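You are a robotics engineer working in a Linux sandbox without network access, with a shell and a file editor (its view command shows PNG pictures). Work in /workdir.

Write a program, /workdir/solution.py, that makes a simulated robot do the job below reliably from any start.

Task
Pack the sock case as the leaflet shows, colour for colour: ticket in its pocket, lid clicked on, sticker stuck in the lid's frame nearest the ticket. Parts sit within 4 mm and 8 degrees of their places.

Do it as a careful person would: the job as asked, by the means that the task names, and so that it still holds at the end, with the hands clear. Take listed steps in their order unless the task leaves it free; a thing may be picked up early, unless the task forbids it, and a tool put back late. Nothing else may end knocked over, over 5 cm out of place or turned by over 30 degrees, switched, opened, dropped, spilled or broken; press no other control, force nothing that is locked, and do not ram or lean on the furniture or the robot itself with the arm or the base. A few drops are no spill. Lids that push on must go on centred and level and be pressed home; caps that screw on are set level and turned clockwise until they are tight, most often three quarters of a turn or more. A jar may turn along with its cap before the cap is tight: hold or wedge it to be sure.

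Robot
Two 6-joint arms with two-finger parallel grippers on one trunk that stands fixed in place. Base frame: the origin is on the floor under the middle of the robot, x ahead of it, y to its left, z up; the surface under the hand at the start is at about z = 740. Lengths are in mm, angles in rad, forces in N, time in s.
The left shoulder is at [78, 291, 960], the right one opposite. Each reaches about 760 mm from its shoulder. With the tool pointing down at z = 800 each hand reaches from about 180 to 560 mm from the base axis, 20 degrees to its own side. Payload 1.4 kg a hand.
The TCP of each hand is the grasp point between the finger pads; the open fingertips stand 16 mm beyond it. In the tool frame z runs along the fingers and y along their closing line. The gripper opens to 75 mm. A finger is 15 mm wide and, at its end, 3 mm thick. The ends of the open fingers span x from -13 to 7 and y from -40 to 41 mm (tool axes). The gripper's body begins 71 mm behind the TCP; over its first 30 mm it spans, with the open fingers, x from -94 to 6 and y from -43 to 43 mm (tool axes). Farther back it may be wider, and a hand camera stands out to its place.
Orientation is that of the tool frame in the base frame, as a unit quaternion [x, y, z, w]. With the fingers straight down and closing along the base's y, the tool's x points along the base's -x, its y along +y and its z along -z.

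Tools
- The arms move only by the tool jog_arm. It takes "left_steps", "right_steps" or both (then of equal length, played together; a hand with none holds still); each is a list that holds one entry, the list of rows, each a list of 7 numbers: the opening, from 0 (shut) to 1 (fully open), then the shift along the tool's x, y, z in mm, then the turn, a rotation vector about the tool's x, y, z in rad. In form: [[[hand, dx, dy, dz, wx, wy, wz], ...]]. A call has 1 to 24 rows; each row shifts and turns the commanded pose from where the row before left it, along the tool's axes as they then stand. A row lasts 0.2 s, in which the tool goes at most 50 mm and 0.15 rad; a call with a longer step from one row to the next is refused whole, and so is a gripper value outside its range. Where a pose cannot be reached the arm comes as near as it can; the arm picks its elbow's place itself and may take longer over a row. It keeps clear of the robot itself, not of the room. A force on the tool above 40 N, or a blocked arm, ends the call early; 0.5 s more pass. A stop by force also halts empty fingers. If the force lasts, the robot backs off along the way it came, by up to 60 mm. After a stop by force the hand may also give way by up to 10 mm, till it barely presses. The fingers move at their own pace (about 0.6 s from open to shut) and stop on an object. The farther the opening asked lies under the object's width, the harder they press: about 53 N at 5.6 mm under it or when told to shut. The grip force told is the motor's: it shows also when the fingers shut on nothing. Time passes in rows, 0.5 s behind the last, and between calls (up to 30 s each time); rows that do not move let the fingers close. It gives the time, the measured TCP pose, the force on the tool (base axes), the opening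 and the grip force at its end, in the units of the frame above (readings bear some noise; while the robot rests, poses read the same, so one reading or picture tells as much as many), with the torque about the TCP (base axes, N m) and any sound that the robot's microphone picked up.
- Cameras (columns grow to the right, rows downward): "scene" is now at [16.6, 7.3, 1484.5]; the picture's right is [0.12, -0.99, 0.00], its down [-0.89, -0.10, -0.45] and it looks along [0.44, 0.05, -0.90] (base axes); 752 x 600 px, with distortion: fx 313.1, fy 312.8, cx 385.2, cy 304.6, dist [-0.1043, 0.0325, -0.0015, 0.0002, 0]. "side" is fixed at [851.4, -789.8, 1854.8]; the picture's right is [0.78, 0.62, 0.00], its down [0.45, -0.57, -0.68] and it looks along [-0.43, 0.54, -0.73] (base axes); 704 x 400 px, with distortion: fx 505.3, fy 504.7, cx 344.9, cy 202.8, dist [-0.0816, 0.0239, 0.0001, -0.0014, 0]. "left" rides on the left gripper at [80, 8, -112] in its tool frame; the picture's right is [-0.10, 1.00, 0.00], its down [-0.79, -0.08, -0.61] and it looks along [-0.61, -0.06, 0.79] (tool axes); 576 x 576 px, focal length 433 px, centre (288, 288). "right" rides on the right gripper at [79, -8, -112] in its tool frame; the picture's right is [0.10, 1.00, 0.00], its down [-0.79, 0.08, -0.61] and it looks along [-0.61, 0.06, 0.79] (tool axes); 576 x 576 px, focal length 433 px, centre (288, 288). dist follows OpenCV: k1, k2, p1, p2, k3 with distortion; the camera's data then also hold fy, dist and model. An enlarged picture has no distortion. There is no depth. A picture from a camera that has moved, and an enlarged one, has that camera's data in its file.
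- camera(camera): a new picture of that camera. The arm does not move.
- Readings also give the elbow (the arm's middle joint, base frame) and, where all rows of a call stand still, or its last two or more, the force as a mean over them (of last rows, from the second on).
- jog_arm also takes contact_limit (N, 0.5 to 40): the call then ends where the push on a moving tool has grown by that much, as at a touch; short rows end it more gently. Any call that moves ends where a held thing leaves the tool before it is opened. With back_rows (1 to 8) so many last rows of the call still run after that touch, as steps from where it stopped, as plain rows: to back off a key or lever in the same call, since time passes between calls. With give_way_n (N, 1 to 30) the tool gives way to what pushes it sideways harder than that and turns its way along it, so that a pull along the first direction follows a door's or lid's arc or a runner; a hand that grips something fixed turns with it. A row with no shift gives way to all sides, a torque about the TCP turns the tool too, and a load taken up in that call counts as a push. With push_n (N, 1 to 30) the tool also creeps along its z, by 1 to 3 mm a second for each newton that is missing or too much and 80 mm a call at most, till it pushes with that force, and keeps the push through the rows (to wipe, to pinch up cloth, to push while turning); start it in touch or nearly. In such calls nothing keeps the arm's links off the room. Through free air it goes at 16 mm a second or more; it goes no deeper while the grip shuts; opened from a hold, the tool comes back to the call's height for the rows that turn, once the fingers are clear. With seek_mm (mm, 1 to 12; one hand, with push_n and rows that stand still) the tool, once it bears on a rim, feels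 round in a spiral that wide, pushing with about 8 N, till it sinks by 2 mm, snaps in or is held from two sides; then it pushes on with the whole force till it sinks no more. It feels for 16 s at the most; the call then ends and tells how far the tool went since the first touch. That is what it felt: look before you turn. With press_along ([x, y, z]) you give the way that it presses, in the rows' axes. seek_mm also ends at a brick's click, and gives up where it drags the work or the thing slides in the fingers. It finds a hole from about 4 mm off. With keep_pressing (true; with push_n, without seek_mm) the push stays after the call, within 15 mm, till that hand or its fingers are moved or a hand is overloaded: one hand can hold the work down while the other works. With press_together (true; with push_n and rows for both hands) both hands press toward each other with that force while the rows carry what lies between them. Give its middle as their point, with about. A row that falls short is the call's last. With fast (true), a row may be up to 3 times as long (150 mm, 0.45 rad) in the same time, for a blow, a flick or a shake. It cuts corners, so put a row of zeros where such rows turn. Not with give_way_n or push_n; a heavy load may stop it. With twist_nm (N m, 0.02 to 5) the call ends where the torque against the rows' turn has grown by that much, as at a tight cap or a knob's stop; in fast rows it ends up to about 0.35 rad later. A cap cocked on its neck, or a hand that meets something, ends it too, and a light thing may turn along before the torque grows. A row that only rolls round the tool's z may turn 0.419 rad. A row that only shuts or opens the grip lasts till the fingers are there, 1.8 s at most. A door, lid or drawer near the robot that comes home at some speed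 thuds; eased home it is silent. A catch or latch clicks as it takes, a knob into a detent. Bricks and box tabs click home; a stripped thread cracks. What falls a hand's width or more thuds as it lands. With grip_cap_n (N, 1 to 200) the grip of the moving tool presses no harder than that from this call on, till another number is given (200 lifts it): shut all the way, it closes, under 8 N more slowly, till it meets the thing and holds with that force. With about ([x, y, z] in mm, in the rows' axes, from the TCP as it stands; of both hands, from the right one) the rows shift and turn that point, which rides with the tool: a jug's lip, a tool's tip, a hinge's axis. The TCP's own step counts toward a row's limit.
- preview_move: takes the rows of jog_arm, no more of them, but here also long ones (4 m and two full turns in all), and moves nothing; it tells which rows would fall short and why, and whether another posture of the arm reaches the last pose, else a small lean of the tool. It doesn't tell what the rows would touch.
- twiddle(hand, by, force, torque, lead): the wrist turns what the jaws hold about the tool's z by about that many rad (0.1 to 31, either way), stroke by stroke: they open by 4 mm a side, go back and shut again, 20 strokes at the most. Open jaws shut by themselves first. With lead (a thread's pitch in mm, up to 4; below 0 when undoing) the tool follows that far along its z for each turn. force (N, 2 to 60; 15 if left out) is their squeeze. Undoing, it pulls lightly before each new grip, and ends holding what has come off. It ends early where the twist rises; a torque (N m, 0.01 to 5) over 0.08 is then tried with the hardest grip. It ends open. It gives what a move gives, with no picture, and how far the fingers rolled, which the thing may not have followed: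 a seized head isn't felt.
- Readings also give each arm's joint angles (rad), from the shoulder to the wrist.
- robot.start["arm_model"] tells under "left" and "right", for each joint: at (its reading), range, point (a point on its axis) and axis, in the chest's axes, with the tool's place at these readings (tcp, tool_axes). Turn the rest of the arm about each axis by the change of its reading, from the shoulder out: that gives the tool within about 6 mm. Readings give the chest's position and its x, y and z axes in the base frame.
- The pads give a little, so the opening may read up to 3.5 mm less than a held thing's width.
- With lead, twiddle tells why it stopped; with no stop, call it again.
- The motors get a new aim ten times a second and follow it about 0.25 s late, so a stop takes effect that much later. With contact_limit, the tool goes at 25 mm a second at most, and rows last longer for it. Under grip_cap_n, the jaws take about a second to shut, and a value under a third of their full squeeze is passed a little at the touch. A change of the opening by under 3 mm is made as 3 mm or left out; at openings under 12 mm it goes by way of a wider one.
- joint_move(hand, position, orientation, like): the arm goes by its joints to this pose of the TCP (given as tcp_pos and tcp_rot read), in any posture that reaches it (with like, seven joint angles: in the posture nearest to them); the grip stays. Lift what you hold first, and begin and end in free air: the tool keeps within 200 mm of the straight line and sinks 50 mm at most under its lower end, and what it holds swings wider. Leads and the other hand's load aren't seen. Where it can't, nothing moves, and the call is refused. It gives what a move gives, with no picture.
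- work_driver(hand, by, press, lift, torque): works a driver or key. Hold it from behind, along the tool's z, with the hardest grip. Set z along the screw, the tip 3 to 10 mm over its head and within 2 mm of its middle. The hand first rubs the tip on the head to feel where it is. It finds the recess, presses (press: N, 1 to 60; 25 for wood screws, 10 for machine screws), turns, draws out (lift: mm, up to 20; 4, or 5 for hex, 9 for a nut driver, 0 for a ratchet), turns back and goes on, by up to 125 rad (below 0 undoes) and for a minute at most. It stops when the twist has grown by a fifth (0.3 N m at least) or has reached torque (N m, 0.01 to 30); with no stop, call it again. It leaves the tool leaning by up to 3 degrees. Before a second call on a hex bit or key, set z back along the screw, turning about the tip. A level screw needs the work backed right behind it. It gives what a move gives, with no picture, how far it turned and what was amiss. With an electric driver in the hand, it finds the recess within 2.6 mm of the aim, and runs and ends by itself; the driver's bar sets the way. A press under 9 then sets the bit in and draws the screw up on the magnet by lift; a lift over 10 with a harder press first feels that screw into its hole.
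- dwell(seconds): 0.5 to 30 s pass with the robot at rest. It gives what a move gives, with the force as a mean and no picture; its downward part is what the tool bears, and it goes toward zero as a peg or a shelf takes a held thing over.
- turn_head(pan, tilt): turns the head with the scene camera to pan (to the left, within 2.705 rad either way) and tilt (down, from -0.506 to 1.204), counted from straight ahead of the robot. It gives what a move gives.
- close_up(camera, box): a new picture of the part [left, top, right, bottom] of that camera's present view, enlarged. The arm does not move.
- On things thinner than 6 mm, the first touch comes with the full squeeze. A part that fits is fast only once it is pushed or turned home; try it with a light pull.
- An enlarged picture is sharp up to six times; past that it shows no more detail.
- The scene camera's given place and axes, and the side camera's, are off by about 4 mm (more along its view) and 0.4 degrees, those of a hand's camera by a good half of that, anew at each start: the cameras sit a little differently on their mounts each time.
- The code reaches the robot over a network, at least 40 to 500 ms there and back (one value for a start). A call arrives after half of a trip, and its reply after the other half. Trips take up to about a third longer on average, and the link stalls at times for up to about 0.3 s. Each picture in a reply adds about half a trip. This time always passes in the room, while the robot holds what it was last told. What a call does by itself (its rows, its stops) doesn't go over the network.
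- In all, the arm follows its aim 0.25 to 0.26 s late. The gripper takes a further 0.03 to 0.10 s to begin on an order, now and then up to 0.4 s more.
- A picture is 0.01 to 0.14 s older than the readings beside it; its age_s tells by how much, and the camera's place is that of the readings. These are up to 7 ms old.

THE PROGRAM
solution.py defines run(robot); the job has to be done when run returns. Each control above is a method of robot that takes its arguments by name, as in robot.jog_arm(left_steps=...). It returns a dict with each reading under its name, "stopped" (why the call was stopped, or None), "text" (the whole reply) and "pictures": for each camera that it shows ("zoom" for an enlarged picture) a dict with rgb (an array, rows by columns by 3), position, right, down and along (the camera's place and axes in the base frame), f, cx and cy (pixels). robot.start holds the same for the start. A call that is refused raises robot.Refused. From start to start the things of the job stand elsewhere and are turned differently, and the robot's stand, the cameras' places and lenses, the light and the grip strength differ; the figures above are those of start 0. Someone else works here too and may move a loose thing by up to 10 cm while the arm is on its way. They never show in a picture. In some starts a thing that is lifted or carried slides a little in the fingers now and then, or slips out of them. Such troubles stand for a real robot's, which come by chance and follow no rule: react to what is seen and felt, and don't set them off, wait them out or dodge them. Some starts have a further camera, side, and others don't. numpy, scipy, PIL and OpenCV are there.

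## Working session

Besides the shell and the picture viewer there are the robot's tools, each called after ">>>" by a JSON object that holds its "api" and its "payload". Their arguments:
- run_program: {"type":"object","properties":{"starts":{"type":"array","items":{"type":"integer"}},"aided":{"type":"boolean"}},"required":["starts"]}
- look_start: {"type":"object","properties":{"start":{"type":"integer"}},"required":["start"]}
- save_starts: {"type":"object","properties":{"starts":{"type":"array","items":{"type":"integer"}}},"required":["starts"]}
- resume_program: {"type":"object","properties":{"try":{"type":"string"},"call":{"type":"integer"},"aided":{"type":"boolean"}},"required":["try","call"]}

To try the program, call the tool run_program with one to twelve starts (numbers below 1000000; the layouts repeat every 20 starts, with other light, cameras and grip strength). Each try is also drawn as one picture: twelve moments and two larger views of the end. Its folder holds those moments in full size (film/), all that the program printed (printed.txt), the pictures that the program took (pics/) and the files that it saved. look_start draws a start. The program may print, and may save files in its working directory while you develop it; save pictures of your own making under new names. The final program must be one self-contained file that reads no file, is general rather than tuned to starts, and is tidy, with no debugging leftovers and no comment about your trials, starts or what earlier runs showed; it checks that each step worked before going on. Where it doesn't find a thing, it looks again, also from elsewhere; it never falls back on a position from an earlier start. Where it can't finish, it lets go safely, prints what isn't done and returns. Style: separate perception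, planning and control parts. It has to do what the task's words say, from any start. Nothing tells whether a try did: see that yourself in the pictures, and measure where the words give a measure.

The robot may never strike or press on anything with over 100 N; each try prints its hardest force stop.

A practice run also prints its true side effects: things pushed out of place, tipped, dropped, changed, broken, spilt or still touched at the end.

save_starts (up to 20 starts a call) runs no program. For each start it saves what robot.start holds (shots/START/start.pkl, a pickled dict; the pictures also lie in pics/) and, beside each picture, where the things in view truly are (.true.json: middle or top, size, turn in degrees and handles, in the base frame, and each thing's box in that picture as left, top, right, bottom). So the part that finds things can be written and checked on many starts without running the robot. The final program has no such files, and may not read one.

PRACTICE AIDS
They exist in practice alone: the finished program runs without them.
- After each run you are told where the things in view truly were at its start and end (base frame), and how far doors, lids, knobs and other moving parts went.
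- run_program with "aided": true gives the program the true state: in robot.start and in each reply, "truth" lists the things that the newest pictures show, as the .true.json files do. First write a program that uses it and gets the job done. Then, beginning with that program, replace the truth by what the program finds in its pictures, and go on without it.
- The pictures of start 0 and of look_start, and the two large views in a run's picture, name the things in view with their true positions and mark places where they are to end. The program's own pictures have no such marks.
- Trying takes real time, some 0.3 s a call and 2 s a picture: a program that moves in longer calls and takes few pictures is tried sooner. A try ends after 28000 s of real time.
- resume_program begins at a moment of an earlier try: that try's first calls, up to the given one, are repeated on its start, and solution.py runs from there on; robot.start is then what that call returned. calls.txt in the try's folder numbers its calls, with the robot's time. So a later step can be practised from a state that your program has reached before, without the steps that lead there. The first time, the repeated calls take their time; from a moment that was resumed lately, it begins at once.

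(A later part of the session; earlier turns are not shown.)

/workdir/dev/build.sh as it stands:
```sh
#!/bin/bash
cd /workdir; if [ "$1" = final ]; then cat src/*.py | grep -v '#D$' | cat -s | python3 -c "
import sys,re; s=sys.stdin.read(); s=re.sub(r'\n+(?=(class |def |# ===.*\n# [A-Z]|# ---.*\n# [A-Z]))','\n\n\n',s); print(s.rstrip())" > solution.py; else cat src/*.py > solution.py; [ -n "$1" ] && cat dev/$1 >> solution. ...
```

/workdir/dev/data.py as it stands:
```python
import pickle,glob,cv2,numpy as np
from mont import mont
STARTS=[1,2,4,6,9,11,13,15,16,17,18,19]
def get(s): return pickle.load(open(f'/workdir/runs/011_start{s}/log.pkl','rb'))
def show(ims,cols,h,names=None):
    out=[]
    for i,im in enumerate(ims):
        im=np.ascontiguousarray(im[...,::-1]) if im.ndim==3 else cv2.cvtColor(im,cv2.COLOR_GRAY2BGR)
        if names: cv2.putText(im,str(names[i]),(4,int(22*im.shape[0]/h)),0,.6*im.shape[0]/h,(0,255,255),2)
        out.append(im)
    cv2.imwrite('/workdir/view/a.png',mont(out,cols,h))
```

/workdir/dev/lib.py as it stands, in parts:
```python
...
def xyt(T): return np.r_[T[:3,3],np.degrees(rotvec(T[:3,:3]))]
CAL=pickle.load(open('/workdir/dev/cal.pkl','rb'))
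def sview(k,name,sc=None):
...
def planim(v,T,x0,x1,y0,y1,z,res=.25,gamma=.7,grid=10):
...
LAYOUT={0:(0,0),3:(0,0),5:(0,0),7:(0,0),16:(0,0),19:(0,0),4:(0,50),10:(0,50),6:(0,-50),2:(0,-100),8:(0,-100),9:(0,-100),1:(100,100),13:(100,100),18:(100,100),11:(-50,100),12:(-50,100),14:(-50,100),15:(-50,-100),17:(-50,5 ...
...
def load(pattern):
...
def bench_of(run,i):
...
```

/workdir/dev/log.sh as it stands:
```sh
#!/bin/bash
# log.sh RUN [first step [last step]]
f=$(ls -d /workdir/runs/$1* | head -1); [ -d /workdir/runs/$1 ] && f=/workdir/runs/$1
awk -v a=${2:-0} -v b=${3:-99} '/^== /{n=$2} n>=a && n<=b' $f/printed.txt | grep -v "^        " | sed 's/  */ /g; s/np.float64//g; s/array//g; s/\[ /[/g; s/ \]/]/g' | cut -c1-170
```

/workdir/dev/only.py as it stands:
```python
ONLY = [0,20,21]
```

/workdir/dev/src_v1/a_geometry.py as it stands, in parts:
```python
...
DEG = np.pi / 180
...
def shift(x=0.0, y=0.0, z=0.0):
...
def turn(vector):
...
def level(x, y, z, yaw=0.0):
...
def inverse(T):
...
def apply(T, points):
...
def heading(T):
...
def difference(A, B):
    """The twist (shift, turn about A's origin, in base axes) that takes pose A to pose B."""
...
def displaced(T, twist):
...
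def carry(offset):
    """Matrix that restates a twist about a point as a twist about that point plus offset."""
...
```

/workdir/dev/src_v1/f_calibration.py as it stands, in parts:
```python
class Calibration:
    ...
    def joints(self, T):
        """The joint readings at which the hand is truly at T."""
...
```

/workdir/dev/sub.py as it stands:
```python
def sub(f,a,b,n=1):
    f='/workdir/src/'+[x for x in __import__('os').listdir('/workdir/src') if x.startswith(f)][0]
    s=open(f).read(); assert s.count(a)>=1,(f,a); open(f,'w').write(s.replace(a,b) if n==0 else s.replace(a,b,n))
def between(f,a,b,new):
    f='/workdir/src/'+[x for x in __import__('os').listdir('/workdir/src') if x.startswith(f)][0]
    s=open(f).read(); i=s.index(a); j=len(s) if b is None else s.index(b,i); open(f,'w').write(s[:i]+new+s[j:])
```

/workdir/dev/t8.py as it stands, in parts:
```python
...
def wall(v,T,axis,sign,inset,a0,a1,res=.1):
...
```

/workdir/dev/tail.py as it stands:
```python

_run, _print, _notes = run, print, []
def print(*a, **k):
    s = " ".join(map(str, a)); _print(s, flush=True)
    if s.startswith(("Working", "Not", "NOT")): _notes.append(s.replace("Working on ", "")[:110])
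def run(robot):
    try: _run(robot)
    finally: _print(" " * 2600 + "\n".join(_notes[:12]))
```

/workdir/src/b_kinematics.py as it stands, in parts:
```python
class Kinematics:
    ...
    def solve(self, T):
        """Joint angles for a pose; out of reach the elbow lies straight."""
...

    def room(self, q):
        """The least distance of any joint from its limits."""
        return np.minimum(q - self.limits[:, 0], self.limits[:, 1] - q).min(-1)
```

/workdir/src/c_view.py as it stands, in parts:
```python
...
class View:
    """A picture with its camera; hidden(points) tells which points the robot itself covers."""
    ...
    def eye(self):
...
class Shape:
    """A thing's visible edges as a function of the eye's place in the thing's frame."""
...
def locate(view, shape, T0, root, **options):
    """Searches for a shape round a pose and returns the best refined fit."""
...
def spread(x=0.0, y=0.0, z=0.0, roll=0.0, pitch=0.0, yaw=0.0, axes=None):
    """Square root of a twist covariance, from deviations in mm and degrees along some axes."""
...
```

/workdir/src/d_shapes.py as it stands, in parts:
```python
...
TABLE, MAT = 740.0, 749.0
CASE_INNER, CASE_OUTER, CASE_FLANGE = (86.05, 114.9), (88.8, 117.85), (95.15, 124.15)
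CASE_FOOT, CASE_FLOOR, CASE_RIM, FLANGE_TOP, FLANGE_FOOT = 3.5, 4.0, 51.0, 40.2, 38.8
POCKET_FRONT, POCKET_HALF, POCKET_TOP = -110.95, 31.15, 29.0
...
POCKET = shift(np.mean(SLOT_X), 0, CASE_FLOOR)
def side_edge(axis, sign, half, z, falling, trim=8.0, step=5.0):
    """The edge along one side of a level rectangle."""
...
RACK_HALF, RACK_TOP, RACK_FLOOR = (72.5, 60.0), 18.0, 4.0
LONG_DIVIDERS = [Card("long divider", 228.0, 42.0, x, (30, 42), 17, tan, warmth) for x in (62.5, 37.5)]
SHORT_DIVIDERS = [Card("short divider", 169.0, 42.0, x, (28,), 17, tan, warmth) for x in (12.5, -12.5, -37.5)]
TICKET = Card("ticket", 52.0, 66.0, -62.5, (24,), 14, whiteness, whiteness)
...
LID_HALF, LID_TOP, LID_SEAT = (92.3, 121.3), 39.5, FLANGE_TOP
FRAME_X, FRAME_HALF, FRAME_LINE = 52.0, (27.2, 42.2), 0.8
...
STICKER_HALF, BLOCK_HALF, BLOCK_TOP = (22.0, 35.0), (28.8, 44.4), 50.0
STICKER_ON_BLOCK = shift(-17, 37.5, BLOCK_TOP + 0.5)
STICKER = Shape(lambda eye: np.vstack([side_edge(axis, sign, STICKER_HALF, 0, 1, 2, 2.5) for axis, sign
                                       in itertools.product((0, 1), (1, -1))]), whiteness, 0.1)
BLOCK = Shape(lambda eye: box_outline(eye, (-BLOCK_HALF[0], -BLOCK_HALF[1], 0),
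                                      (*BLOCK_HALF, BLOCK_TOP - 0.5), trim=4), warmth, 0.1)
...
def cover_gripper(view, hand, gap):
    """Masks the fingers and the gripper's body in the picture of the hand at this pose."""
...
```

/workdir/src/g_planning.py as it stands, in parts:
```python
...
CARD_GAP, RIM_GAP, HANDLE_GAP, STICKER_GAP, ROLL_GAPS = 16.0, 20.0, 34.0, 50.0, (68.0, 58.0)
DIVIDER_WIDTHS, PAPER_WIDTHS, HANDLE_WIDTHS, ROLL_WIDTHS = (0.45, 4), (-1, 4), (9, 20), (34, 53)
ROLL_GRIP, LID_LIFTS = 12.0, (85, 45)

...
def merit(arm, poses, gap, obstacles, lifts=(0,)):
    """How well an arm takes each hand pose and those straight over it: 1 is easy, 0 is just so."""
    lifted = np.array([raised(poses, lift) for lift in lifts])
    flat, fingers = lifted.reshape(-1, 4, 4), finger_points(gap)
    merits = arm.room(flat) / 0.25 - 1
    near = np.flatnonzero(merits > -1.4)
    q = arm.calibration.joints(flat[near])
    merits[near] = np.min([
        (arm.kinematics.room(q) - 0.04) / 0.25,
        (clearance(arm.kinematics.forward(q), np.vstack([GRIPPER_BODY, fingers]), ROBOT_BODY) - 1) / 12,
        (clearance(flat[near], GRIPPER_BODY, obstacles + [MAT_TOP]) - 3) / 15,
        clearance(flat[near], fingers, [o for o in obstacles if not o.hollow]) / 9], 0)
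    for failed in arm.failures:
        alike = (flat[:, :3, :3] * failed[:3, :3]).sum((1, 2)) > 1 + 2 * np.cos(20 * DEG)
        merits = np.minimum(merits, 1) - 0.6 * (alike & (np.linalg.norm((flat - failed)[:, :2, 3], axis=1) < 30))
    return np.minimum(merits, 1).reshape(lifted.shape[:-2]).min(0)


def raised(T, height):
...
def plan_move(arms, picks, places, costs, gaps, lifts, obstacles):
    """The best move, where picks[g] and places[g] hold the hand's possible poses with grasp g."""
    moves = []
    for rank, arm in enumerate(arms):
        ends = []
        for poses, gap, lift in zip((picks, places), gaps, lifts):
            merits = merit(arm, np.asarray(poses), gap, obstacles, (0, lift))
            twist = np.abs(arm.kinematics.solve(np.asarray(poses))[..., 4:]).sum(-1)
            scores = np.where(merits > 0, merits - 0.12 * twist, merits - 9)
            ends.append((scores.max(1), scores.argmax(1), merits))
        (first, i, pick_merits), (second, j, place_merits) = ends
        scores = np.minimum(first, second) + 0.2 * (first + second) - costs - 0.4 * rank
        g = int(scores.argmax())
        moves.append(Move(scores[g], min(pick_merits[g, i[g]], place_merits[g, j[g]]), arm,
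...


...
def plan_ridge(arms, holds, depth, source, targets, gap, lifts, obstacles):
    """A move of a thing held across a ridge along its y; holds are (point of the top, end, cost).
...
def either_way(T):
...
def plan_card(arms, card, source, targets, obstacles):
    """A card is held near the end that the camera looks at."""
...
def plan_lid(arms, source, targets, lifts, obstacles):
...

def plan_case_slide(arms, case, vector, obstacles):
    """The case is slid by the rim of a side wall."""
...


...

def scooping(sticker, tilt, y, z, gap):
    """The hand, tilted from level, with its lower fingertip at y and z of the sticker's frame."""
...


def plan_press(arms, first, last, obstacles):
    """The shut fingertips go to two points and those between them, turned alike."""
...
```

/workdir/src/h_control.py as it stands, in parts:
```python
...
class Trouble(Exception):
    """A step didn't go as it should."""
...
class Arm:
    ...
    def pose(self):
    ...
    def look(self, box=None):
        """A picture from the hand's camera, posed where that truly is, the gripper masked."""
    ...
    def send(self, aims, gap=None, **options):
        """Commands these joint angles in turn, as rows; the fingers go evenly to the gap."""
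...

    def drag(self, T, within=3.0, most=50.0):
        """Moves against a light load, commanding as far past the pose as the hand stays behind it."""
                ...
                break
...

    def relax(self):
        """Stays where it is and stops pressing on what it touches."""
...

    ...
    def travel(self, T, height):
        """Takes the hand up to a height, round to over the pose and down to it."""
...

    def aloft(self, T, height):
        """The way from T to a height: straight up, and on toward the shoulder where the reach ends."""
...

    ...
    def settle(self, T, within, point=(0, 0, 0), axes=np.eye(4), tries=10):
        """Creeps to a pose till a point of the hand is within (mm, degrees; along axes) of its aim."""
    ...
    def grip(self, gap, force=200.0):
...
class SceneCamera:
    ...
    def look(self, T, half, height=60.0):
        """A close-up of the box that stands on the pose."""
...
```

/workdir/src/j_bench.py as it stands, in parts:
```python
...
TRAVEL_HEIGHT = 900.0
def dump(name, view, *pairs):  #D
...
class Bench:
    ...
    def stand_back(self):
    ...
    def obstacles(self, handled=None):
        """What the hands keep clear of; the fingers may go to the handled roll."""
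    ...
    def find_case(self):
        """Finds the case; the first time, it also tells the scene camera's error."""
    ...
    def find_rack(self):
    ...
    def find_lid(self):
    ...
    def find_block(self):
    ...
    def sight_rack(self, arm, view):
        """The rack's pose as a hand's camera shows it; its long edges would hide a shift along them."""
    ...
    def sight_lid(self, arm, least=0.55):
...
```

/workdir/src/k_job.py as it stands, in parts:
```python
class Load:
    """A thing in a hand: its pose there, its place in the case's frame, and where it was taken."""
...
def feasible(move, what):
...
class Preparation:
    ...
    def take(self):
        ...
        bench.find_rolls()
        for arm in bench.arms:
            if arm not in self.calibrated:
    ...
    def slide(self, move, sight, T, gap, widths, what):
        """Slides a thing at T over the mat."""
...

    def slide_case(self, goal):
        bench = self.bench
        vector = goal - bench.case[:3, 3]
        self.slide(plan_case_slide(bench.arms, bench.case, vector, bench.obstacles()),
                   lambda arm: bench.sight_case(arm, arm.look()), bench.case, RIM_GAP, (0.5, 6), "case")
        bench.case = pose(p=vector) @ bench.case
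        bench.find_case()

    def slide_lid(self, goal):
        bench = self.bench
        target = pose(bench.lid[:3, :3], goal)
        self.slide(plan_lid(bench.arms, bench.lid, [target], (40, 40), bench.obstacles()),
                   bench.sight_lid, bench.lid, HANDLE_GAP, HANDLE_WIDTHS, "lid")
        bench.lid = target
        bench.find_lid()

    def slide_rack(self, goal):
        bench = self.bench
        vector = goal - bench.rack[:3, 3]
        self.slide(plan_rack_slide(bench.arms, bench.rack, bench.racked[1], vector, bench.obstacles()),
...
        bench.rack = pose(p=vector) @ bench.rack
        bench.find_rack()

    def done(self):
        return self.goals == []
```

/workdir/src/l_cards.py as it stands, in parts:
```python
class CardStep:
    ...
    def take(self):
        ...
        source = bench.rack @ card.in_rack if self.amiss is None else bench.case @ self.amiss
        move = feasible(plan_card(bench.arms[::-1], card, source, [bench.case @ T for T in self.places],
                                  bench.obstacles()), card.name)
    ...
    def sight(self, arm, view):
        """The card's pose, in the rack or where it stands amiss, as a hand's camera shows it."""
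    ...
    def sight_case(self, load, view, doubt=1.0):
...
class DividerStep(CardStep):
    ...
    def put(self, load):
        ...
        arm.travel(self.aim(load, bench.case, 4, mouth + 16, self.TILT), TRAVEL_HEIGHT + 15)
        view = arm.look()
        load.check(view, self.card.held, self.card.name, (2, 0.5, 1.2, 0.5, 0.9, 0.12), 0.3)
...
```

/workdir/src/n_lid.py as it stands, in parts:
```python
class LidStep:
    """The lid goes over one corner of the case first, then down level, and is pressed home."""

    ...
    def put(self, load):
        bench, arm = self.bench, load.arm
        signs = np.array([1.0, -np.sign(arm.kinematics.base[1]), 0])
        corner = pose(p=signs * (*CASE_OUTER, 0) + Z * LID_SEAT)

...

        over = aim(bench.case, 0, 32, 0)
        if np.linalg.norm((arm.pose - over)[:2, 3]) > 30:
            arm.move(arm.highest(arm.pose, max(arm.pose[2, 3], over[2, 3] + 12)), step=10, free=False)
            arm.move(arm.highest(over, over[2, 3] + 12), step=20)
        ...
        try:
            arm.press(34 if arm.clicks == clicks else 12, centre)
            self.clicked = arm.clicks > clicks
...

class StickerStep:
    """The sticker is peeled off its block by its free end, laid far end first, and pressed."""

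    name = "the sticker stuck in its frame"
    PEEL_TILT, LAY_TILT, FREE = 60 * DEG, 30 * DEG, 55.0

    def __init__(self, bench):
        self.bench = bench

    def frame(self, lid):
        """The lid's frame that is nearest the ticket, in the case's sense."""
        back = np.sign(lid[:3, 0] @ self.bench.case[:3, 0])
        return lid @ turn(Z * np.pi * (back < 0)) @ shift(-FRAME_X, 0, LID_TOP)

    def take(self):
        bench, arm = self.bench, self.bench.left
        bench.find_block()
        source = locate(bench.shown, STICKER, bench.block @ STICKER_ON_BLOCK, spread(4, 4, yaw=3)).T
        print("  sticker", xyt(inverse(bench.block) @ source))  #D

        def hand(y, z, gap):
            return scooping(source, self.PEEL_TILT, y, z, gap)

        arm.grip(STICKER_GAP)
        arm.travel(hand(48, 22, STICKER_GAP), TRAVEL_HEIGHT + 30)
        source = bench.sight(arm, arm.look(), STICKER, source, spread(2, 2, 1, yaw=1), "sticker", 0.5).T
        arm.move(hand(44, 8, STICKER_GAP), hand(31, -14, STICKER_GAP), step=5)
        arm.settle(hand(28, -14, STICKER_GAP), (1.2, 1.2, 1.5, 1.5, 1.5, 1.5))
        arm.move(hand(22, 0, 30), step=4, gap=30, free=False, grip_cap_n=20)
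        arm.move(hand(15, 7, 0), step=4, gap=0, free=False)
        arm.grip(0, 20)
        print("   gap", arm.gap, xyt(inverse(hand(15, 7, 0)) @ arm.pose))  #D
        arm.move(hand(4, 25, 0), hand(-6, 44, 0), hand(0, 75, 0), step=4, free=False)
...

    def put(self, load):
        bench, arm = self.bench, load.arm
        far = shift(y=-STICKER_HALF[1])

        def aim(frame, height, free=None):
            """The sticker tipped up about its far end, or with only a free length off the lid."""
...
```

```bash
cd /workdir/dev; cat > e1.py <<'EOF'
from sub import *
between('h_','    def drag(','    def relax(','''    def drag(self, T, within=2.5, most=55.0):
        """Slides a light load, commanding as far past the pose as the hand stays behind it."""
        self.move(T, step=5, free=False)
        for _ in range(5):
            behind = difference(self.pose, T) * (1, 1, 0, 0, 0, 1)
            print("   drag", np.round(behind * (1, 1, 1, 57, 57, 57), 1), self.force)  #D
            most -= np.linalg.norm(behind[:2])
            if most < 0 or np.linalg.norm(behind * (1, 1, 0, 0, 0, 80)) < within:
                break
            command = self.kinematics.solve(self.command)
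            step = self.calibration.joints(displaced(self.pose, behind)) - self.q
            self.send([command + step * share for share in (0.2, 0.4, 0.6, 0.8, 0.8, 0.8, 0.8)])

''')
sub('h_','''    def aloft(self''','''    def carry(self, T, height):
        """Like travel, but in straight lines, so that what the hand holds stays level."""
        (over_start, start), (over_end, end) = (self.aloft(P, max(height, P[2, 3])) for P in (self.pose, T))
        self.move(over_start, start, end, over_end, T, step=14)

    def aloft(self''')
sub('b_','''    def room(self, q):''','''    def spare_reach(self, q):
        """How much farther the wrist can go from the shoulder."""
        length = self.UPPER + np.linalg.norm(self.FOREARM)
        return length * (np.cos((self.limits[2, 0] - self.BEND) / 2) - np.cos((q[..., 2] - self.BEND) / 2))

    def room(self, q):''')
sub('g_','''        (arm.kinematics.room(q) - 0.04) / 0.25,
''','''        (arm.kinematics.room(q) - 0.04) / 0.25, (arm.kinematics.spare_reach(q) - 1) / 24,
''')
sub('g_','''    moves = []
    for rank, arm in enumerate(arms):''','''    moves, middle = [], (picks[0][0] + places[0][0])[:3, 3] / 2
    for rank, arm in enumerate(sorted(arms, key=lambda arm: np.linalg.norm(arm.kinematics.base - middle))):''')
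sub('l_','bench.arms[::-1]','bench.arms'); sub('n_','bench.arms[::-1]','bench.arms')
sub('g_','ROLL_GRIP, LID_LIFTS = 12.0, (85, 45)','ROLL_GRIP, LID_LIFTS = 12.0, (40, 45)')
between('g_','def plan_case_slide','def scooping','''def plan_case_slide(arms, case, goal, obstacles):
    """The case is slid by the rim of a side wall."""
    quarter = turn(Z * np.pi / 2)
    holds = [((side * (CASE_INNER[1] + CASE_OUTER[1]) / 2, along, CASE_RIM), end, abs(along) / 100)
             for side in (1, -1) for end in (1, -1) for along in (0, 30, 55)]
    return plan_ridge(arms, holds, 8, case @ quarter, [goal @ quarter], RIM_GAP, (30, 30), obstacles)


def plan_rack_slide(arms, rack, card, goal, obstacles):
    """The rack is slid by the middle of a divider that stands in it."""
    holds = [((0, 0, card.height), end, 0) for end in (1, -1)]
    return plan_ridge(arms, holds, 22, rack @ card.in_rack, [goal @ card.in_rack], CARD_GAP, (40, 40), obstacles)


def plan_room(arms, case, lid, rack, block, obstacles):
    """Short slides, as (thing, goal), that bring the case's far side and the ticket within reach."""
    goals = []
    if plan_lid(arms, lid, either_way(case @ shift(z=LID_SEAT)), LID_LIFTS, obstacles).merit < 0.3:
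        free = POCKET_FRONT - apply(inverse(case), block[:3, 3])[0] - BLOCK_HALF[0]
        nearer = np.clip(free - 10, 0, 28)
        goals.append(("case", case @ level(-nearer, -np.sqrt(38 ** 2 - nearer ** 2), 0, -7 * DEG)))
    elif plan_card(arms, TICKET, rack @ TICKET.in_rack, [case @ POCKET], obstacles).merit < 0.3:
        farther = np.clip(211 - (rack @ TICKET.in_rack)[0, 3], 10, 35)
        free = apply(inverse(rack), lid[:3, 3])[0] - LID_HALF[0] - RACK_HALF[0]
        if free < farther + 6:
            goals.append(("lid", shift(farther + 9 - free) @ lid))
        goals.append(("rack", shift(farther) @ rack))
    return goals


''')
between('k_','    def slide_case','    def done','''    def slide_case(self, goal):
        bench = self.bench
        self.slide(plan_case_slide(bench.arms, bench.case, goal, bench.obstacles()),
                   lambda arm: bench.sight_case(arm, arm.look()), bench.case, RIM_GAP, (0.5, 6), "case")
        bench.case = goal
        bench.find_case()

    def slide_lid(self, goal):
        bench = self.bench
        self.slide(plan_lid(bench.arms, bench.lid, [goal], (40, 40), bench.obstacles()),
                   bench.sight_lid, bench.lid, HANDLE_GAP, HANDLE_WIDTHS, "lid")
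        bench.lid = goal
        bench.find_lid()

    def slide_rack(self, goal):
        bench = self.bench
        self.slide(plan_rack_slide(bench.arms, bench.rack, bench.racked[1], goal, bench.obstacles()),
                   lambda arm: bench.sight_rack(arm, arm.look()), bench.rack, CARD_GAP, DIVIDER_WIDTHS, "rack")
        bench.rack = goal
        bench.find_rack()

''')
# lid
sub('n_','''        signs = np.array([1.0, -np.sign(arm.kinematics.base[1]), 0])
''','''        signs = np.sign(apply(inverse(bench.case), arm.kinematics.base)) * (1, 1, 0)
''')
between('n_','        over = aim(bench.case, 0, 32, 0)','        view = arm.look()','''        over = aim(bench.case, 0, 32, 0)
        arm.carry(over, over[2, 3] + 8)
''')
sub('n_','"""The lid goes over one corner of the case first,','"""The lid goes over the nearest corner of the case first,')
sub('n_','arm.press(34 if','arm.press(35 if')
between('n_','''    def done(self):
        self.bench.find_case()''','class StickerStep','''    def done(self):
        bench = self.bench
        bench.find_case()
        bench.find_lid()
        print("  lid", xyt(inverse(bench.case) @ bench.lid))  #D
        return self.clicked and np.linalg.norm((bench.lid - bench.case)[:2, 3]) < 8


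''')
between('n_','class StickerStep',None,'''class StickerStep:
    """The sticker is peeled off its block by its free end, laid far end first, and pressed."""

    name = "the sticker stuck in its frame"
    PEEL_TILT, LAY_TILT, FREE = 60 * DEG, 30 * DEG, 55.0

    def __init__(self, bench):
        self.bench = bench
        self.laid = self.pressed = False

    def frame(self, lid):
        """The lid's frame that is nearest the ticket, in the case's sense."""
        back = np.sign(lid[:3, 0] @ self.bench.case[:3, 0])
        return lid @ turn(Z * np.pi * (back < 0)) @ shift(-FRAME_X, 0, LID_TOP)

    def take(self):
        bench, arm = self.bench, self.bench.left
        if self.laid:
            if not self.pressed:
                self.press()
            return None
        bench.find_lid()
        bench.find_block()
        source = locate(bench.shown, STICKER, bench.block @ STICKER_ON_BLOCK, spread(4, 4, yaw=3)).T
        print("  sticker", xyt(inverse(bench.block) @ source))  #D

        def hand(y, z, gap):
            return scooping(source, self.PEEL_TILT, y, z, gap)

        arm.grip(STICKER_GAP)
        arm.travel(hand(48, 22, STICKER_GAP), TRAVEL_HEIGHT + 30)
        source = bench.sight(arm, arm.look(), STICKER, source, spread(2, 2, 1, yaw=1), "sticker", 0.5).T
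        arm.move(hand(44, 8, STICKER_GAP), hand(31, -14, STICKER_GAP), step=5)
        arm.settle(hand(28, -14, STICKER_GAP), (1.2, 1.2, 1.5, 1.5, 1.5, 1.5))
        arm.move(hand(22, 0, 30), step=4, gap=30, free=False, grip_cap_n=20)
        arm.move(hand(15, 7, 0), step=4, gap=0, free=False)
        arm.grip(0, 20)
        print("   gap", arm.gap, xyt(inverse(hand(15, 7, 0)) @ arm.pose))  #D
        arm.move(hand(4, 25, 0), hand(-6, 44, 0), hand(0, 75, 0), step=4, free=False)
        return Load(arm, inverse(scooping(np.eye(4), 0, self.FREE - STICKER_HALF[1], 0, 0)), None, PAPER_WIDTHS)

    def aim(self, load, frame, height, free=None):
        """The hand with the sticker tipped up about its far end, or with only a free length off the lid."""
        far, lying = shift(y=-STICKER_HALF[1]), 0 if free is None else self.FREE - free
        return load.hand(frame @ shift(0, lying, height) @ far @ turn(X * self.LAY_TILT)
                         @ shift(y=-lying) @ inverse(far))

    def error(self, load, frame, shape, T):
        """How the sticker, expected at T, lies off in the frame's plane, as the head's camera shows it.

        frame and T are poses by the hand's reckoning.
        """
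        bench = self.bench
        shown = self.frame(bench.lid)
        view, true = bench.scene.look(shown @ shift(z=-10), (60, 80), 60), shown @ inverse(frame)
        cover_gripper(view, true @ load.arm.pose, 0)
        fit = locate(view, shape, true @ T, spread(3, 3, yaw=2.5, axes=shown), draws=2000)
        print("   sticker off", round(fit.share, 2), fit.count, xyt(inverse(shown) @ fit.T @ inverse(true @ T) @ shown), xyt(inverse(frame) @ T))  #D
        dump("stheld", view, (shape, fit.T))  #D
        if fit.share < 0.4 * bench.strictness:
            load.unseen += 1
            raise Trouble("the sticker isn't seen in the hand")
        return inverse(shown) @ fit.T @ inverse(true @ T) @ shown

    def put(self, load):
        bench, arm = self.bench, load.arm
        arm.travel(self.aim(load, self.frame(bench.lid), 25), TRAVEL_HEIGHT)
        frame = target = self.frame(bench.sight_lid(arm, 0.4))
        tip = apply(load.held, (0, -STICKER_HALF[1], 0))
        arm.move(self.aim(load, frame, 6), step=4)
        target = frame @ inverse(self.error(load, frame, STICKER, load.pose)) @ shift(y=2)
        for attempt in range(4):
            arm.settle(self.aim(load, target, 6), (0.7, 0.7, 1.2, 1, 1, 0.7), tip, tries=6)
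            arm.move(self.aim(load, target, -1), self.aim(load, target, 0, 20), step=2.5, free=False)
            print("   lying", xyt(inverse(target) @ arm.pose @ inverse(self.aim(load, target, 0, 20)) @ target))  #D
            off = self.error(load, frame, STICKER_END, frame)
            if attempt == 3 or np.linalg.norm(off[:2, 3]) < 1.8 and abs(heading(off)) < 3.5 * DEG:
                break
            arm.move(self.aim(load, target, 0), self.aim(load, target, 14), step=3, free=False)
            target = target @ inverse(off)
            arm.move(self.aim(load, target, 6), step=3, free=False)
        arm.grip(14)
        self.laid = True
        arm.move(frame @ shift(0, 25, 4) @ inverse(frame) @ arm.pose, step=3, free=False)
        arm.move(raised(arm.pose, 50), free=False)
        bench.stand_back(); self.done()  #D
        self.press()

    def press(self):
        """Presses the sticker down with the shut fingertips, from its far end to its near one."""
        bench = self.bench
        bench.stand_back()
        frame = self.frame(bench.lid)
        spots = apply(frame, [(9 * (-1) ** k, y, 0) for k, y in enumerate(np.linspace(-30, 30, 9))])
        move = feasible(plan_press(bench.arms, spots[0], spots[-1], bench.obstacles()), "fingertips onto the sticker")
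        arm = move.arm
        arm.grip(0)
        arm.travel(raised(move.pick, 40), TRAVEL_HEIGHT)
        seen = bench.sight_lid(arm, 0.3) @ inverse(bench.lid)
        for spot in spots:
            hand = seen @ pose(p=spot - spots[0]) @ move.pick
            arm.move(raised(hand, 9), step=8, free=False)
            arm.move(raised(hand, -13), step=4, free=False)
            print("   pressed", xyt(inverse(hand) @ arm.pose)[:3], arm.force)  #D
            arm.move(raised(hand, 12), step=8, free=False)
        arm.move(raised(arm.pose, 30), free=False)
        self.pressed = True
        arm.grip(CARD_GAP)

    def done(self):
        bench = self.bench
        bench.find_lid()
        frame = self.frame(bench.lid)
        fit = locate(bench.shown, STICKER, frame, spread(4, 4, yaw=4))
        off = inverse(frame) @ fit.T
        print("  sticker", round(fit.share, 2), xyt(off))  #D
        dump("stuck", bench.shown, (STICKER, fit.T))  #D
        return (self.pressed and fit.share > 0.4 and np.linalg.norm(off[:2, 3]) < 4
                and abs(heading(off)) < 8 * DEG)
''')
sub('d_','''STICKER = Shape(lambda eye: np.vstack([side_edge(axis, sign, STICKER_HALF, 0, 1, 2, 2.5) for axis, sign
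                                       in itertools.product((0, 1), (1, -1))]), whiteness, 0.1)
''','''STICKER_EDGES = np.vstack([side_edge(axis, sign, STICKER_HALF, 0, 1, 2, 2.5)
                           for axis, sign in itertools.product((0, 1), (1, -1))])
STICKER = Shape(lambda eye: STICKER_EDGES, whiteness, 0.1)
STICKER_END = Shape(lambda eye: STICKER_EDGES[STICKER_EDGES[:, 1] < -10], whiteness, 0.1)
''')
EOF
python3 e1.py; ./build.sh only.py; cat > t21.py <<'EOF'
from lib import *
for s in (0,1,2,4,11,15):
    b=bench_of('028_start%d'%s,20); dx,dy=LAYOUT[s]
    for a in b.arms: a.failures=[]
    b.case=level(457+dx,-10+dy,MAT); b.rack=level(283.5+dx,-310+dy,MAT); b.lid=level(462+dx,-319+dy,MAT); b.block=level(280+dx,-40+dy,MAT)
    ob=b.obstacles(); g=plan_room(b.arms,b.case,b.lid,b.rack,b.block,ob)
    print(s,[(w,xyt(T)[[0,1,5]].round()) for w,T in g])
    for w,T in g: setattr(b,w,T)
    ob=b.obstacles()
    f=lambda m:(m.arm.side[0],round(float(m.merit),2),round(np.arccos(-m.pick[2,2])/DEG))
    print('   lid',f(plan_lid(b.arms,b.lid,either_way(b.case@shift(z=LID_SEAT)),LID_LIFTS,ob)),'ticket',f(plan_card(b.arms,TICKET,b.rack@TICKET.in_rack,[b.case@POCKET],ob)),
      [f(plan_card(b.arms,c,b.rack@c.in_rack,either_way(b.case@P),ob)) for c,P in zip(LONG_DIVIDERS+SHORT_DIVIDERS,[level(29,0,4),level(-29,0,4)]+[level(0,y,4,np.pi/2) for y in (58,0,-58)])])
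EOF
python3 t21.py
```

```text
0 []
   lid ('r', 1.0, 10) ticket ('r', 1.0, 5) [('r', 1.0, 5), ('r', 1.0, 0), ('r', 1.0, 5), ('r', 1.0, 5), ('r', 1.0, 5)]
1 [('case', array([530.,  64.,  -7.]))]
   lid ('r', 0.63, 45) ticket ('r', 1.0, 25) [('r', 0.63, 35), ('l', 1.0, 30), ('l', 1.0, 30), ('r', 1.0, 35), ('r', 1.0, 20)]
2 []
   lid ('r', 1.0, 5) ticket ('r', 1.0, 15) [('r', 1.0, 5), ('r', 1.0, 5), ('r', 1.0, 5), ('r', 1.0, 5), ('r', 1.0, 5)]
4 []
   lid ('r', 1.0, 30) ticket ('r', 1.0, 5) [('r', 0.87, 15), ('r', 1.0, 5), ('r', 0.72, 20), ('r', 1.0, 10), ('r', 1.0, 5)]
11 [('lid', array([ 442., -219.,    0.])), ('rack', array([ 268., -210.,    0.]))]
   lid ('r', 0.92, 20) ticket ('r', 0.79, 5) [('l', 1.0, 15), ('l', 1.0, 10), ('r', 0.98, 25), ('r', 0.98, 5), ('r', 1.0, 5)]
15 [('lid', array([ 442., -419.,    0.])), ('rack', array([ 268., -410.,    0.]))]
   lid ('r', 1.0, 5) ticket ('r', 0.64, 10) [('r', 1.0, 5), ('r', 1.0, 5), ('r', 1.0, 5), ('r', 1.0, 5), ('r', 1.0, 5)]
```

```bash
cd /workdir/dev; cat > e1.py <<'EOF'
from sub import *
sub('g_','''    moves, middle = [], (picks[0][0] + places[0][0])[:3, 3] / 2
    for rank, arm in enumerate(sorted(arms, key=lambda arm: np.linalg.norm(arm.kinematics.base - middle))):''','''    moves, start = [], picks[0][0][:3, 3]
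    for rank, arm in enumerate(sorted(arms, key=lambda arm: np.linalg.norm(arm.kinematics.base - start))):''')
sub('g_','- 0.4 * rank','- 0.7 * rank')
EOF
python3 e1.py; python3 t21.py | grep ticket; cat > t22.py <<'EOF'
from lib import *
v=sview(15,'scene'); a=planim(v,np.eye(4),150,700,-620,450,740,res=1,grid=50)
v=sview(19,'scene'); b=planim(v,np.eye(4),150,700,-520,550,740,res=1,grid=50)
cv2.imwrite('/workdir/view/a.png',np.vstack([a,b])[...,::-1])
EOF
python3 t22.py
```

```text
   lid ('r', 1.0, 10) ticket ('r', 1.0, 5) [('r', 1.0, 5), ('r', 1.0, 0), ('r', 1.0, 5), ('r', 1.0, 5), ('r', 1.0, 5)]
   lid ('r', 0.63, 45) ticket ('r', 1.0, 25) [('r', 0.63, 35), ('r', 1.0, 20), ('l', 1.0, 30), ('r', 1.0, 35), ('r', 1.0, 20)]
   lid ('r', 1.0, 5) ticket ('r', 1.0, 15) [('r', 1.0, 5), ('r', 1.0, 5), ('r', 1.0, 5), ('r', 1.0, 5), ('r', 1.0, 5)]
   lid ('r', 1.0, 30) ticket ('r', 1.0, 5) [('r', 0.87, 15), ('r', 1.0, 5), ('r', 0.72, 20), ('r', 1.0, 10), ('r', 1.0, 5)]
   lid ('r', 0.92, 20) ticket ('r', 0.79, 5) [('r', 1.0, 5), ('r', 1.0, 5), ('r', 0.98, 25), ('r', 0.98, 5), ('r', 1.0, 5)]
   lid ('r', 1.0, 5) ticket ('r', 0.64, 10) [('r', 1.0, 5), ('r', 1.0, 5), ('r', 1.0, 5), ('r', 1.0, 5), ('r', 1.0, 5)]Traceback (most recent call last):
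  File "/workdir/dev/t22.py", line 2, in <module>
    v=sview(15,'scene'); a=planim(v,np.eye(4),150,700,-620,450,740,res=1,grid=50)
  File "/workdir/dev/lib.py", line 15, in sview
    v=View((sc or get(k)[2])[name]); v.T=CAL[k]['C']@v.T; return v
           ~~~~~~~~~~~~~~~~~^^^^^^
KeyError: 'scene'
```

View /workdir/view/a.png

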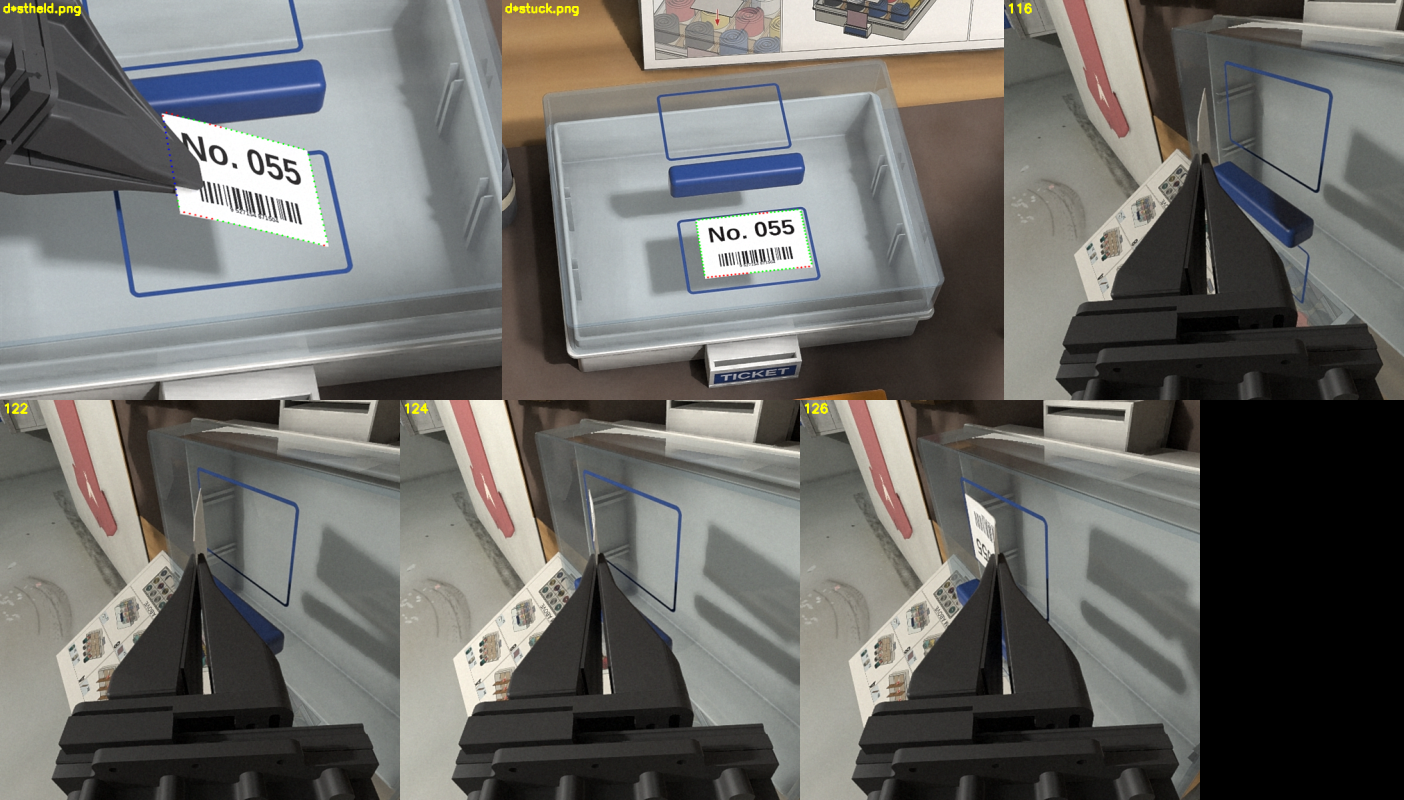

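```bash
cd /workdir/dev; cat data.py | head -20; cat > t22.py <<'EOF'
from lib import *
print(get(15)[2].keys(), CAL.keys())
def sv(k):
    v=View(get(k)[0]['pictures']['scene']); v.T=CAL[k]['C']@v.T; return v
a=planim(sv(15),np.eye(4),150,700,-620,450,740,res=1,grid=50)
b=planim(sv(19),np.eye(4),150,700,-520,550,740,res=1,grid=50)
cv2.imwrite('/workdir/view/b.png',np.vstack([a,b])[...,::-1])
EOF
python3 t22.py
```

```text
import pickle,glob,cv2,numpy as np
from mont import mont
STARTS=[1,2,4,6,9,11,13,15,16,17,18,19]
def get(s): return pickle.load(open(f'/workdir/runs/011_start{s}/log.pkl','rb'))
def show(ims,cols,h,names=None):
    out=[]
    for i,im in enumerate(ims):
        im=np.ascontiguousarray(im[...,::-1]) if im.ndim==3 else cv2.cvtColor(im,cv2.COLOR_GRAY2BGR)
        if names: cv2.putText(im,str(names[i]),(4,int(22*im.shape[0]/h)),0,.6*im.shape[0]/h,(0,255,255),2)
        out.append(im)
    cv2.imwrite('/workdir/view/a.png',mont(out,cols,h))
dict_keys(['full', 'wide', 'case', 'rolls', 'rack', 'lid', 'sticker', 'leaflet']) dict_keys([1, 2, 4, 6, 9, 11, 13, 15, 16, 17, 18, 19])Traceback (most recent call last):
  File "/workdir/dev/t22.py", line 5, in <module>
    a=planim(sv(15),np.eye(4),150,700,-620,450,740,res=1,grid=50)
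             ~~^^^^
  File "/workdir/dev/t22.py", line 4, in sv
    v=View(get(k)[0]['pictures']['scene']); v.T=CAL[k]['C']@v.T; return v
           ~~~~~~~~~~~~~~~~~~~~~^^^^^^^^^
KeyError: 'scene'
```

View /workdir/view/b.png

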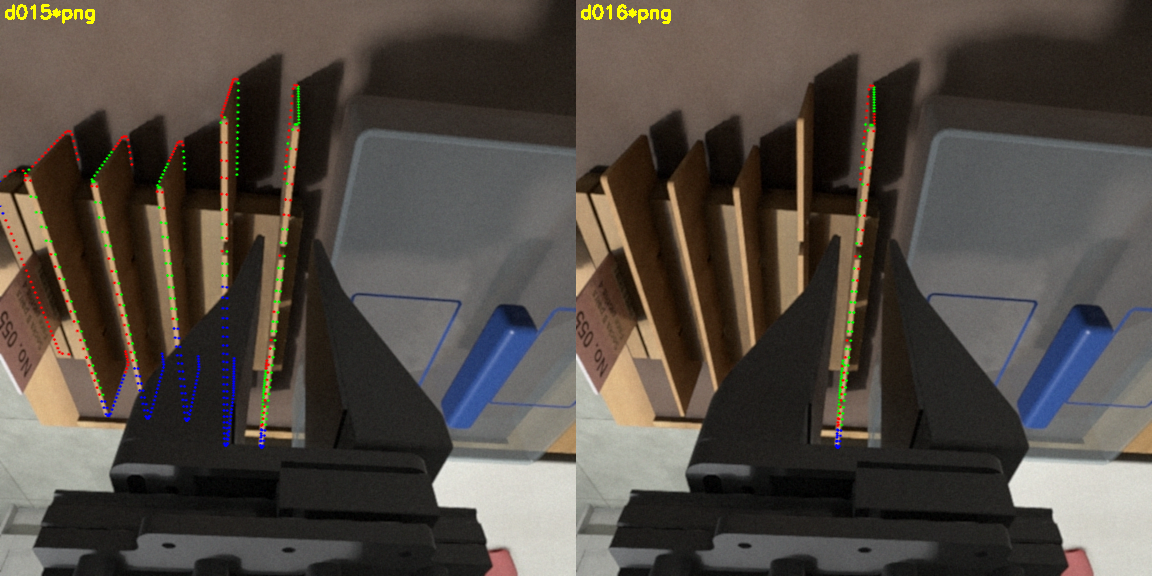

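```bash
cd /workdir/dev; cat > t22.py <<'EOF'
from lib import *
a=planim(sview(15,'full'),np.eye(4),150,700,-620,450,740,res=1,grid=50)
b=planim(sview(19,'full'),np.eye(4),150,700,-520,550,740,res=1,grid=50)
cv2.imwrite('/workdir/view/b.png',np.vstack([a,b])[...,::-1])
EOF
python3 t22.py && echo ok
```

```text
ok
```

View /workdir/view/b.png

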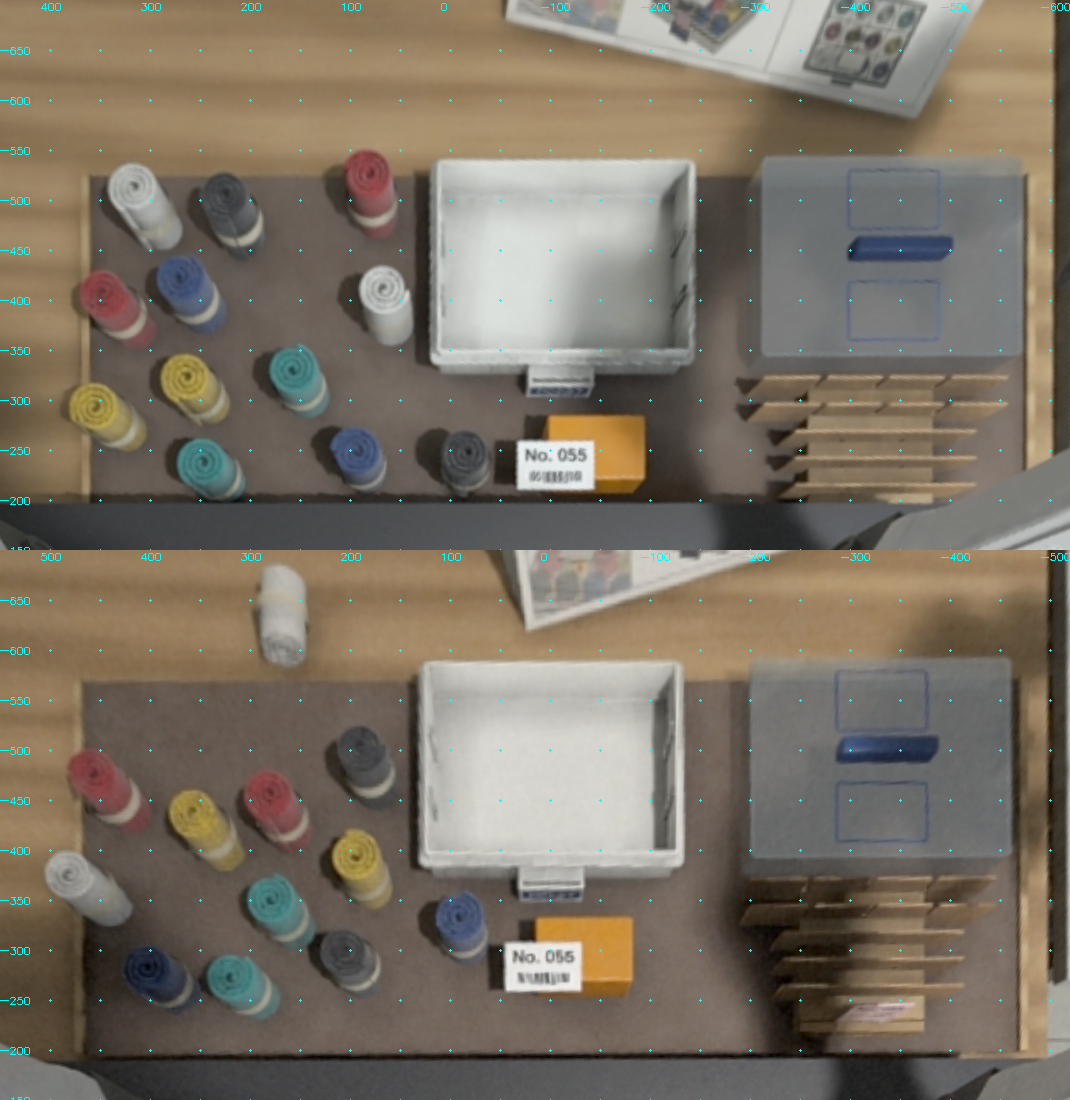

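```bash
cd /workdir; sed -n 1,95p src/c_view.py; for r in 024_start4 024_start0 024_start11; do dev/log.sh $r 6 18 | grep "^==\|cell " | grep -v "^== " | cut -c1-40 | awk '{printf "%s%s ", $3,$4}' | tr -d ","; echo; done
```

```text
# =============================================================================================
# Perception: pictures and edge fitting
# =============================================================================================


class View:
    """A picture with its camera; hidden(points) tells which points the robot itself covers."""

    def __init__(self, picture, T=None):
        self.rgb = np.asarray(picture["rgb"])
        axes = np.array([picture["right"], picture["down"], picture["along"]], float).T
        self.reported = pose(orthonormal(axes), picture["position"])
        self.T = self.reported if T is None else T
        self.f = np.array([picture["f"], picture.get("fy", picture["f"])], float)
        self.centre = np.array([picture["cx"], picture["cy"]], float)
        self.k = np.array(picture.get("dist", np.zeros(5)), float)
        self.size = np.array(self.rgb.shape[1::-1])
        self.mask = np.zeros(self.rgb.shape[:2], np.uint8)
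        self._maps = {}

    @property
    def eye(self):
        return self.T[:3, 3]

    def project(self, points):
        local = (np.asarray(points) - self.eye) @ self.T[:3, :3]
        n = local[..., :2] / np.maximum(local[..., 2:], 1.0)
        if self.k.any():
            r2 = np.minimum((n * n).sum(-1, keepdims=True), 3.0)
            n = n * (1 + self.k[0] * r2 + self.k[1] * r2 * r2)
        return n * self.f + self.centre

    def shows(self, uv, margin=3):
        inside = ((uv > margin) & (uv < self.size - margin)).all(-1)
        pixel = np.clip(uv, 0, self.size - 1).astype(int)
        return inside & (self.mask[pixel[..., 1], pixel[..., 0]] == 0)

    def cover(self, points, grow=5):
        """Masks the convex body that these points span."""
        hull = cv2.convexHull(np.clip(self.project(points), -2e4, 2e4).astype(np.int32))
        cv2.fillConvexPoly(self.mask, hull, 1)
        cv2.polylines(self.mask, [hull], True, 1, max(1, 2 * grow))

    def feature(self, kind):
        if kind not in self._maps:
            self._maps[kind] = kind(cv2.GaussianBlur(self.rgb.astype(np.float32), (0, 0), 0.6))
        return self._maps[kind]

    def sample(self, image, points):
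        return read_pixels(image, self.project(points))


def read_pixels(image, uv):
    grid = (uv - 0.5).astype(np.float32).reshape(-1, uv.shape[-2], 2)
    values = cv2.remap(image, grid, None, cv2.INTER_LINEAR, borderMode=cv2.BORDER_REPLICATE)
    return values.reshape(uv.shape[:-1] + image.shape[2:])


def whiteness(rgb):
    return np.log(rgb.min(-1) + 8)


def brightness(rgb):
    return np.log(rgb.mean(-1) + 8)


def warmth(rgb):
    return np.log((rgb[..., 0] + 15) / (rgb[..., 2] + 15))


def tan(rgb):
    return np.log(rgb[..., 0] + 8) + 0.5 * warmth(rgb)


def blueness(rgb):
    return -warmth(rgb)


def edge(a, b, falling, step=4.0, trim=0.0):
    """Samples (point, direction, way in which the feature falls) along a straight edge."""
    a, b = np.asarray(a, float), np.asarray(b, float)
    length = np.linalg.norm(b - a)
    count = max(2, int((length - 2 * trim) / step) + 1)
    along = np.linspace(trim, length - trim, count)[:, None]
    direction = (b - a) / length
    return np.hstack([a + along * direction, np.tile(np.r_[direction, falling], (count, 1))])


def project_edges(view, edges, T):
    """Base points, pixels and pixel normals (toward the falling side) of edge samples."""
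    points = apply(T, edges[:, :3])
    uv = view.project(points)
    tangent = view.project(points + edges[:, 3:6] @ T[:3, :3].T) - uv
    falling = view.project(points + edges[:, 6:9] @ T[:3, :3].T) - uv
    normal = np.c_[-tangent[:, 1], tangent[:, 0]]
([1.9-1.8]) ([1.41.6]) ([3.1-1.5]) ([-0.4-0.9]) ([3.0.]) ([0.8-0.5]) ([0. ([-1. ([1.7-0.]) ([1. ([3. ([-3.92.4]) ([-1.20.4]) ([1.2-1.4]) ([1.30.8]) ([2.7-1.9]) ([0.2-0.6]) ([0.4-1.1]) ([1.6-1.1]) ([1.21.6]) ([-0.4-0.9]) ([0.8-0.5]) ([-1. ([1.6-0.]) ([1. ([-1.20.5]) ([1.2-1.4]) ([1.30.8]) ([0.2-0.6]) ([0.4-1.1]) ([1.6-1.1]) 
([-0.1-0.1]) ([1.9-0.8]) ([3.2-0.6]) ([0.11.1]) ([-0.13.2]) ([0.60.9]) ([1.6-0.5]) ([-0.11.9]) ([1.30.2]) ([1.92.2]) ([1. ([3.11.1]) ([1.1-0.9]) ([1.2-1.3]) ([3.2-1.3]) ([2.9-2.4]) 
([1.90.8]) ([1.9-0.8]) ([3.2-1.8]) ([1.6-1.3]) 
```

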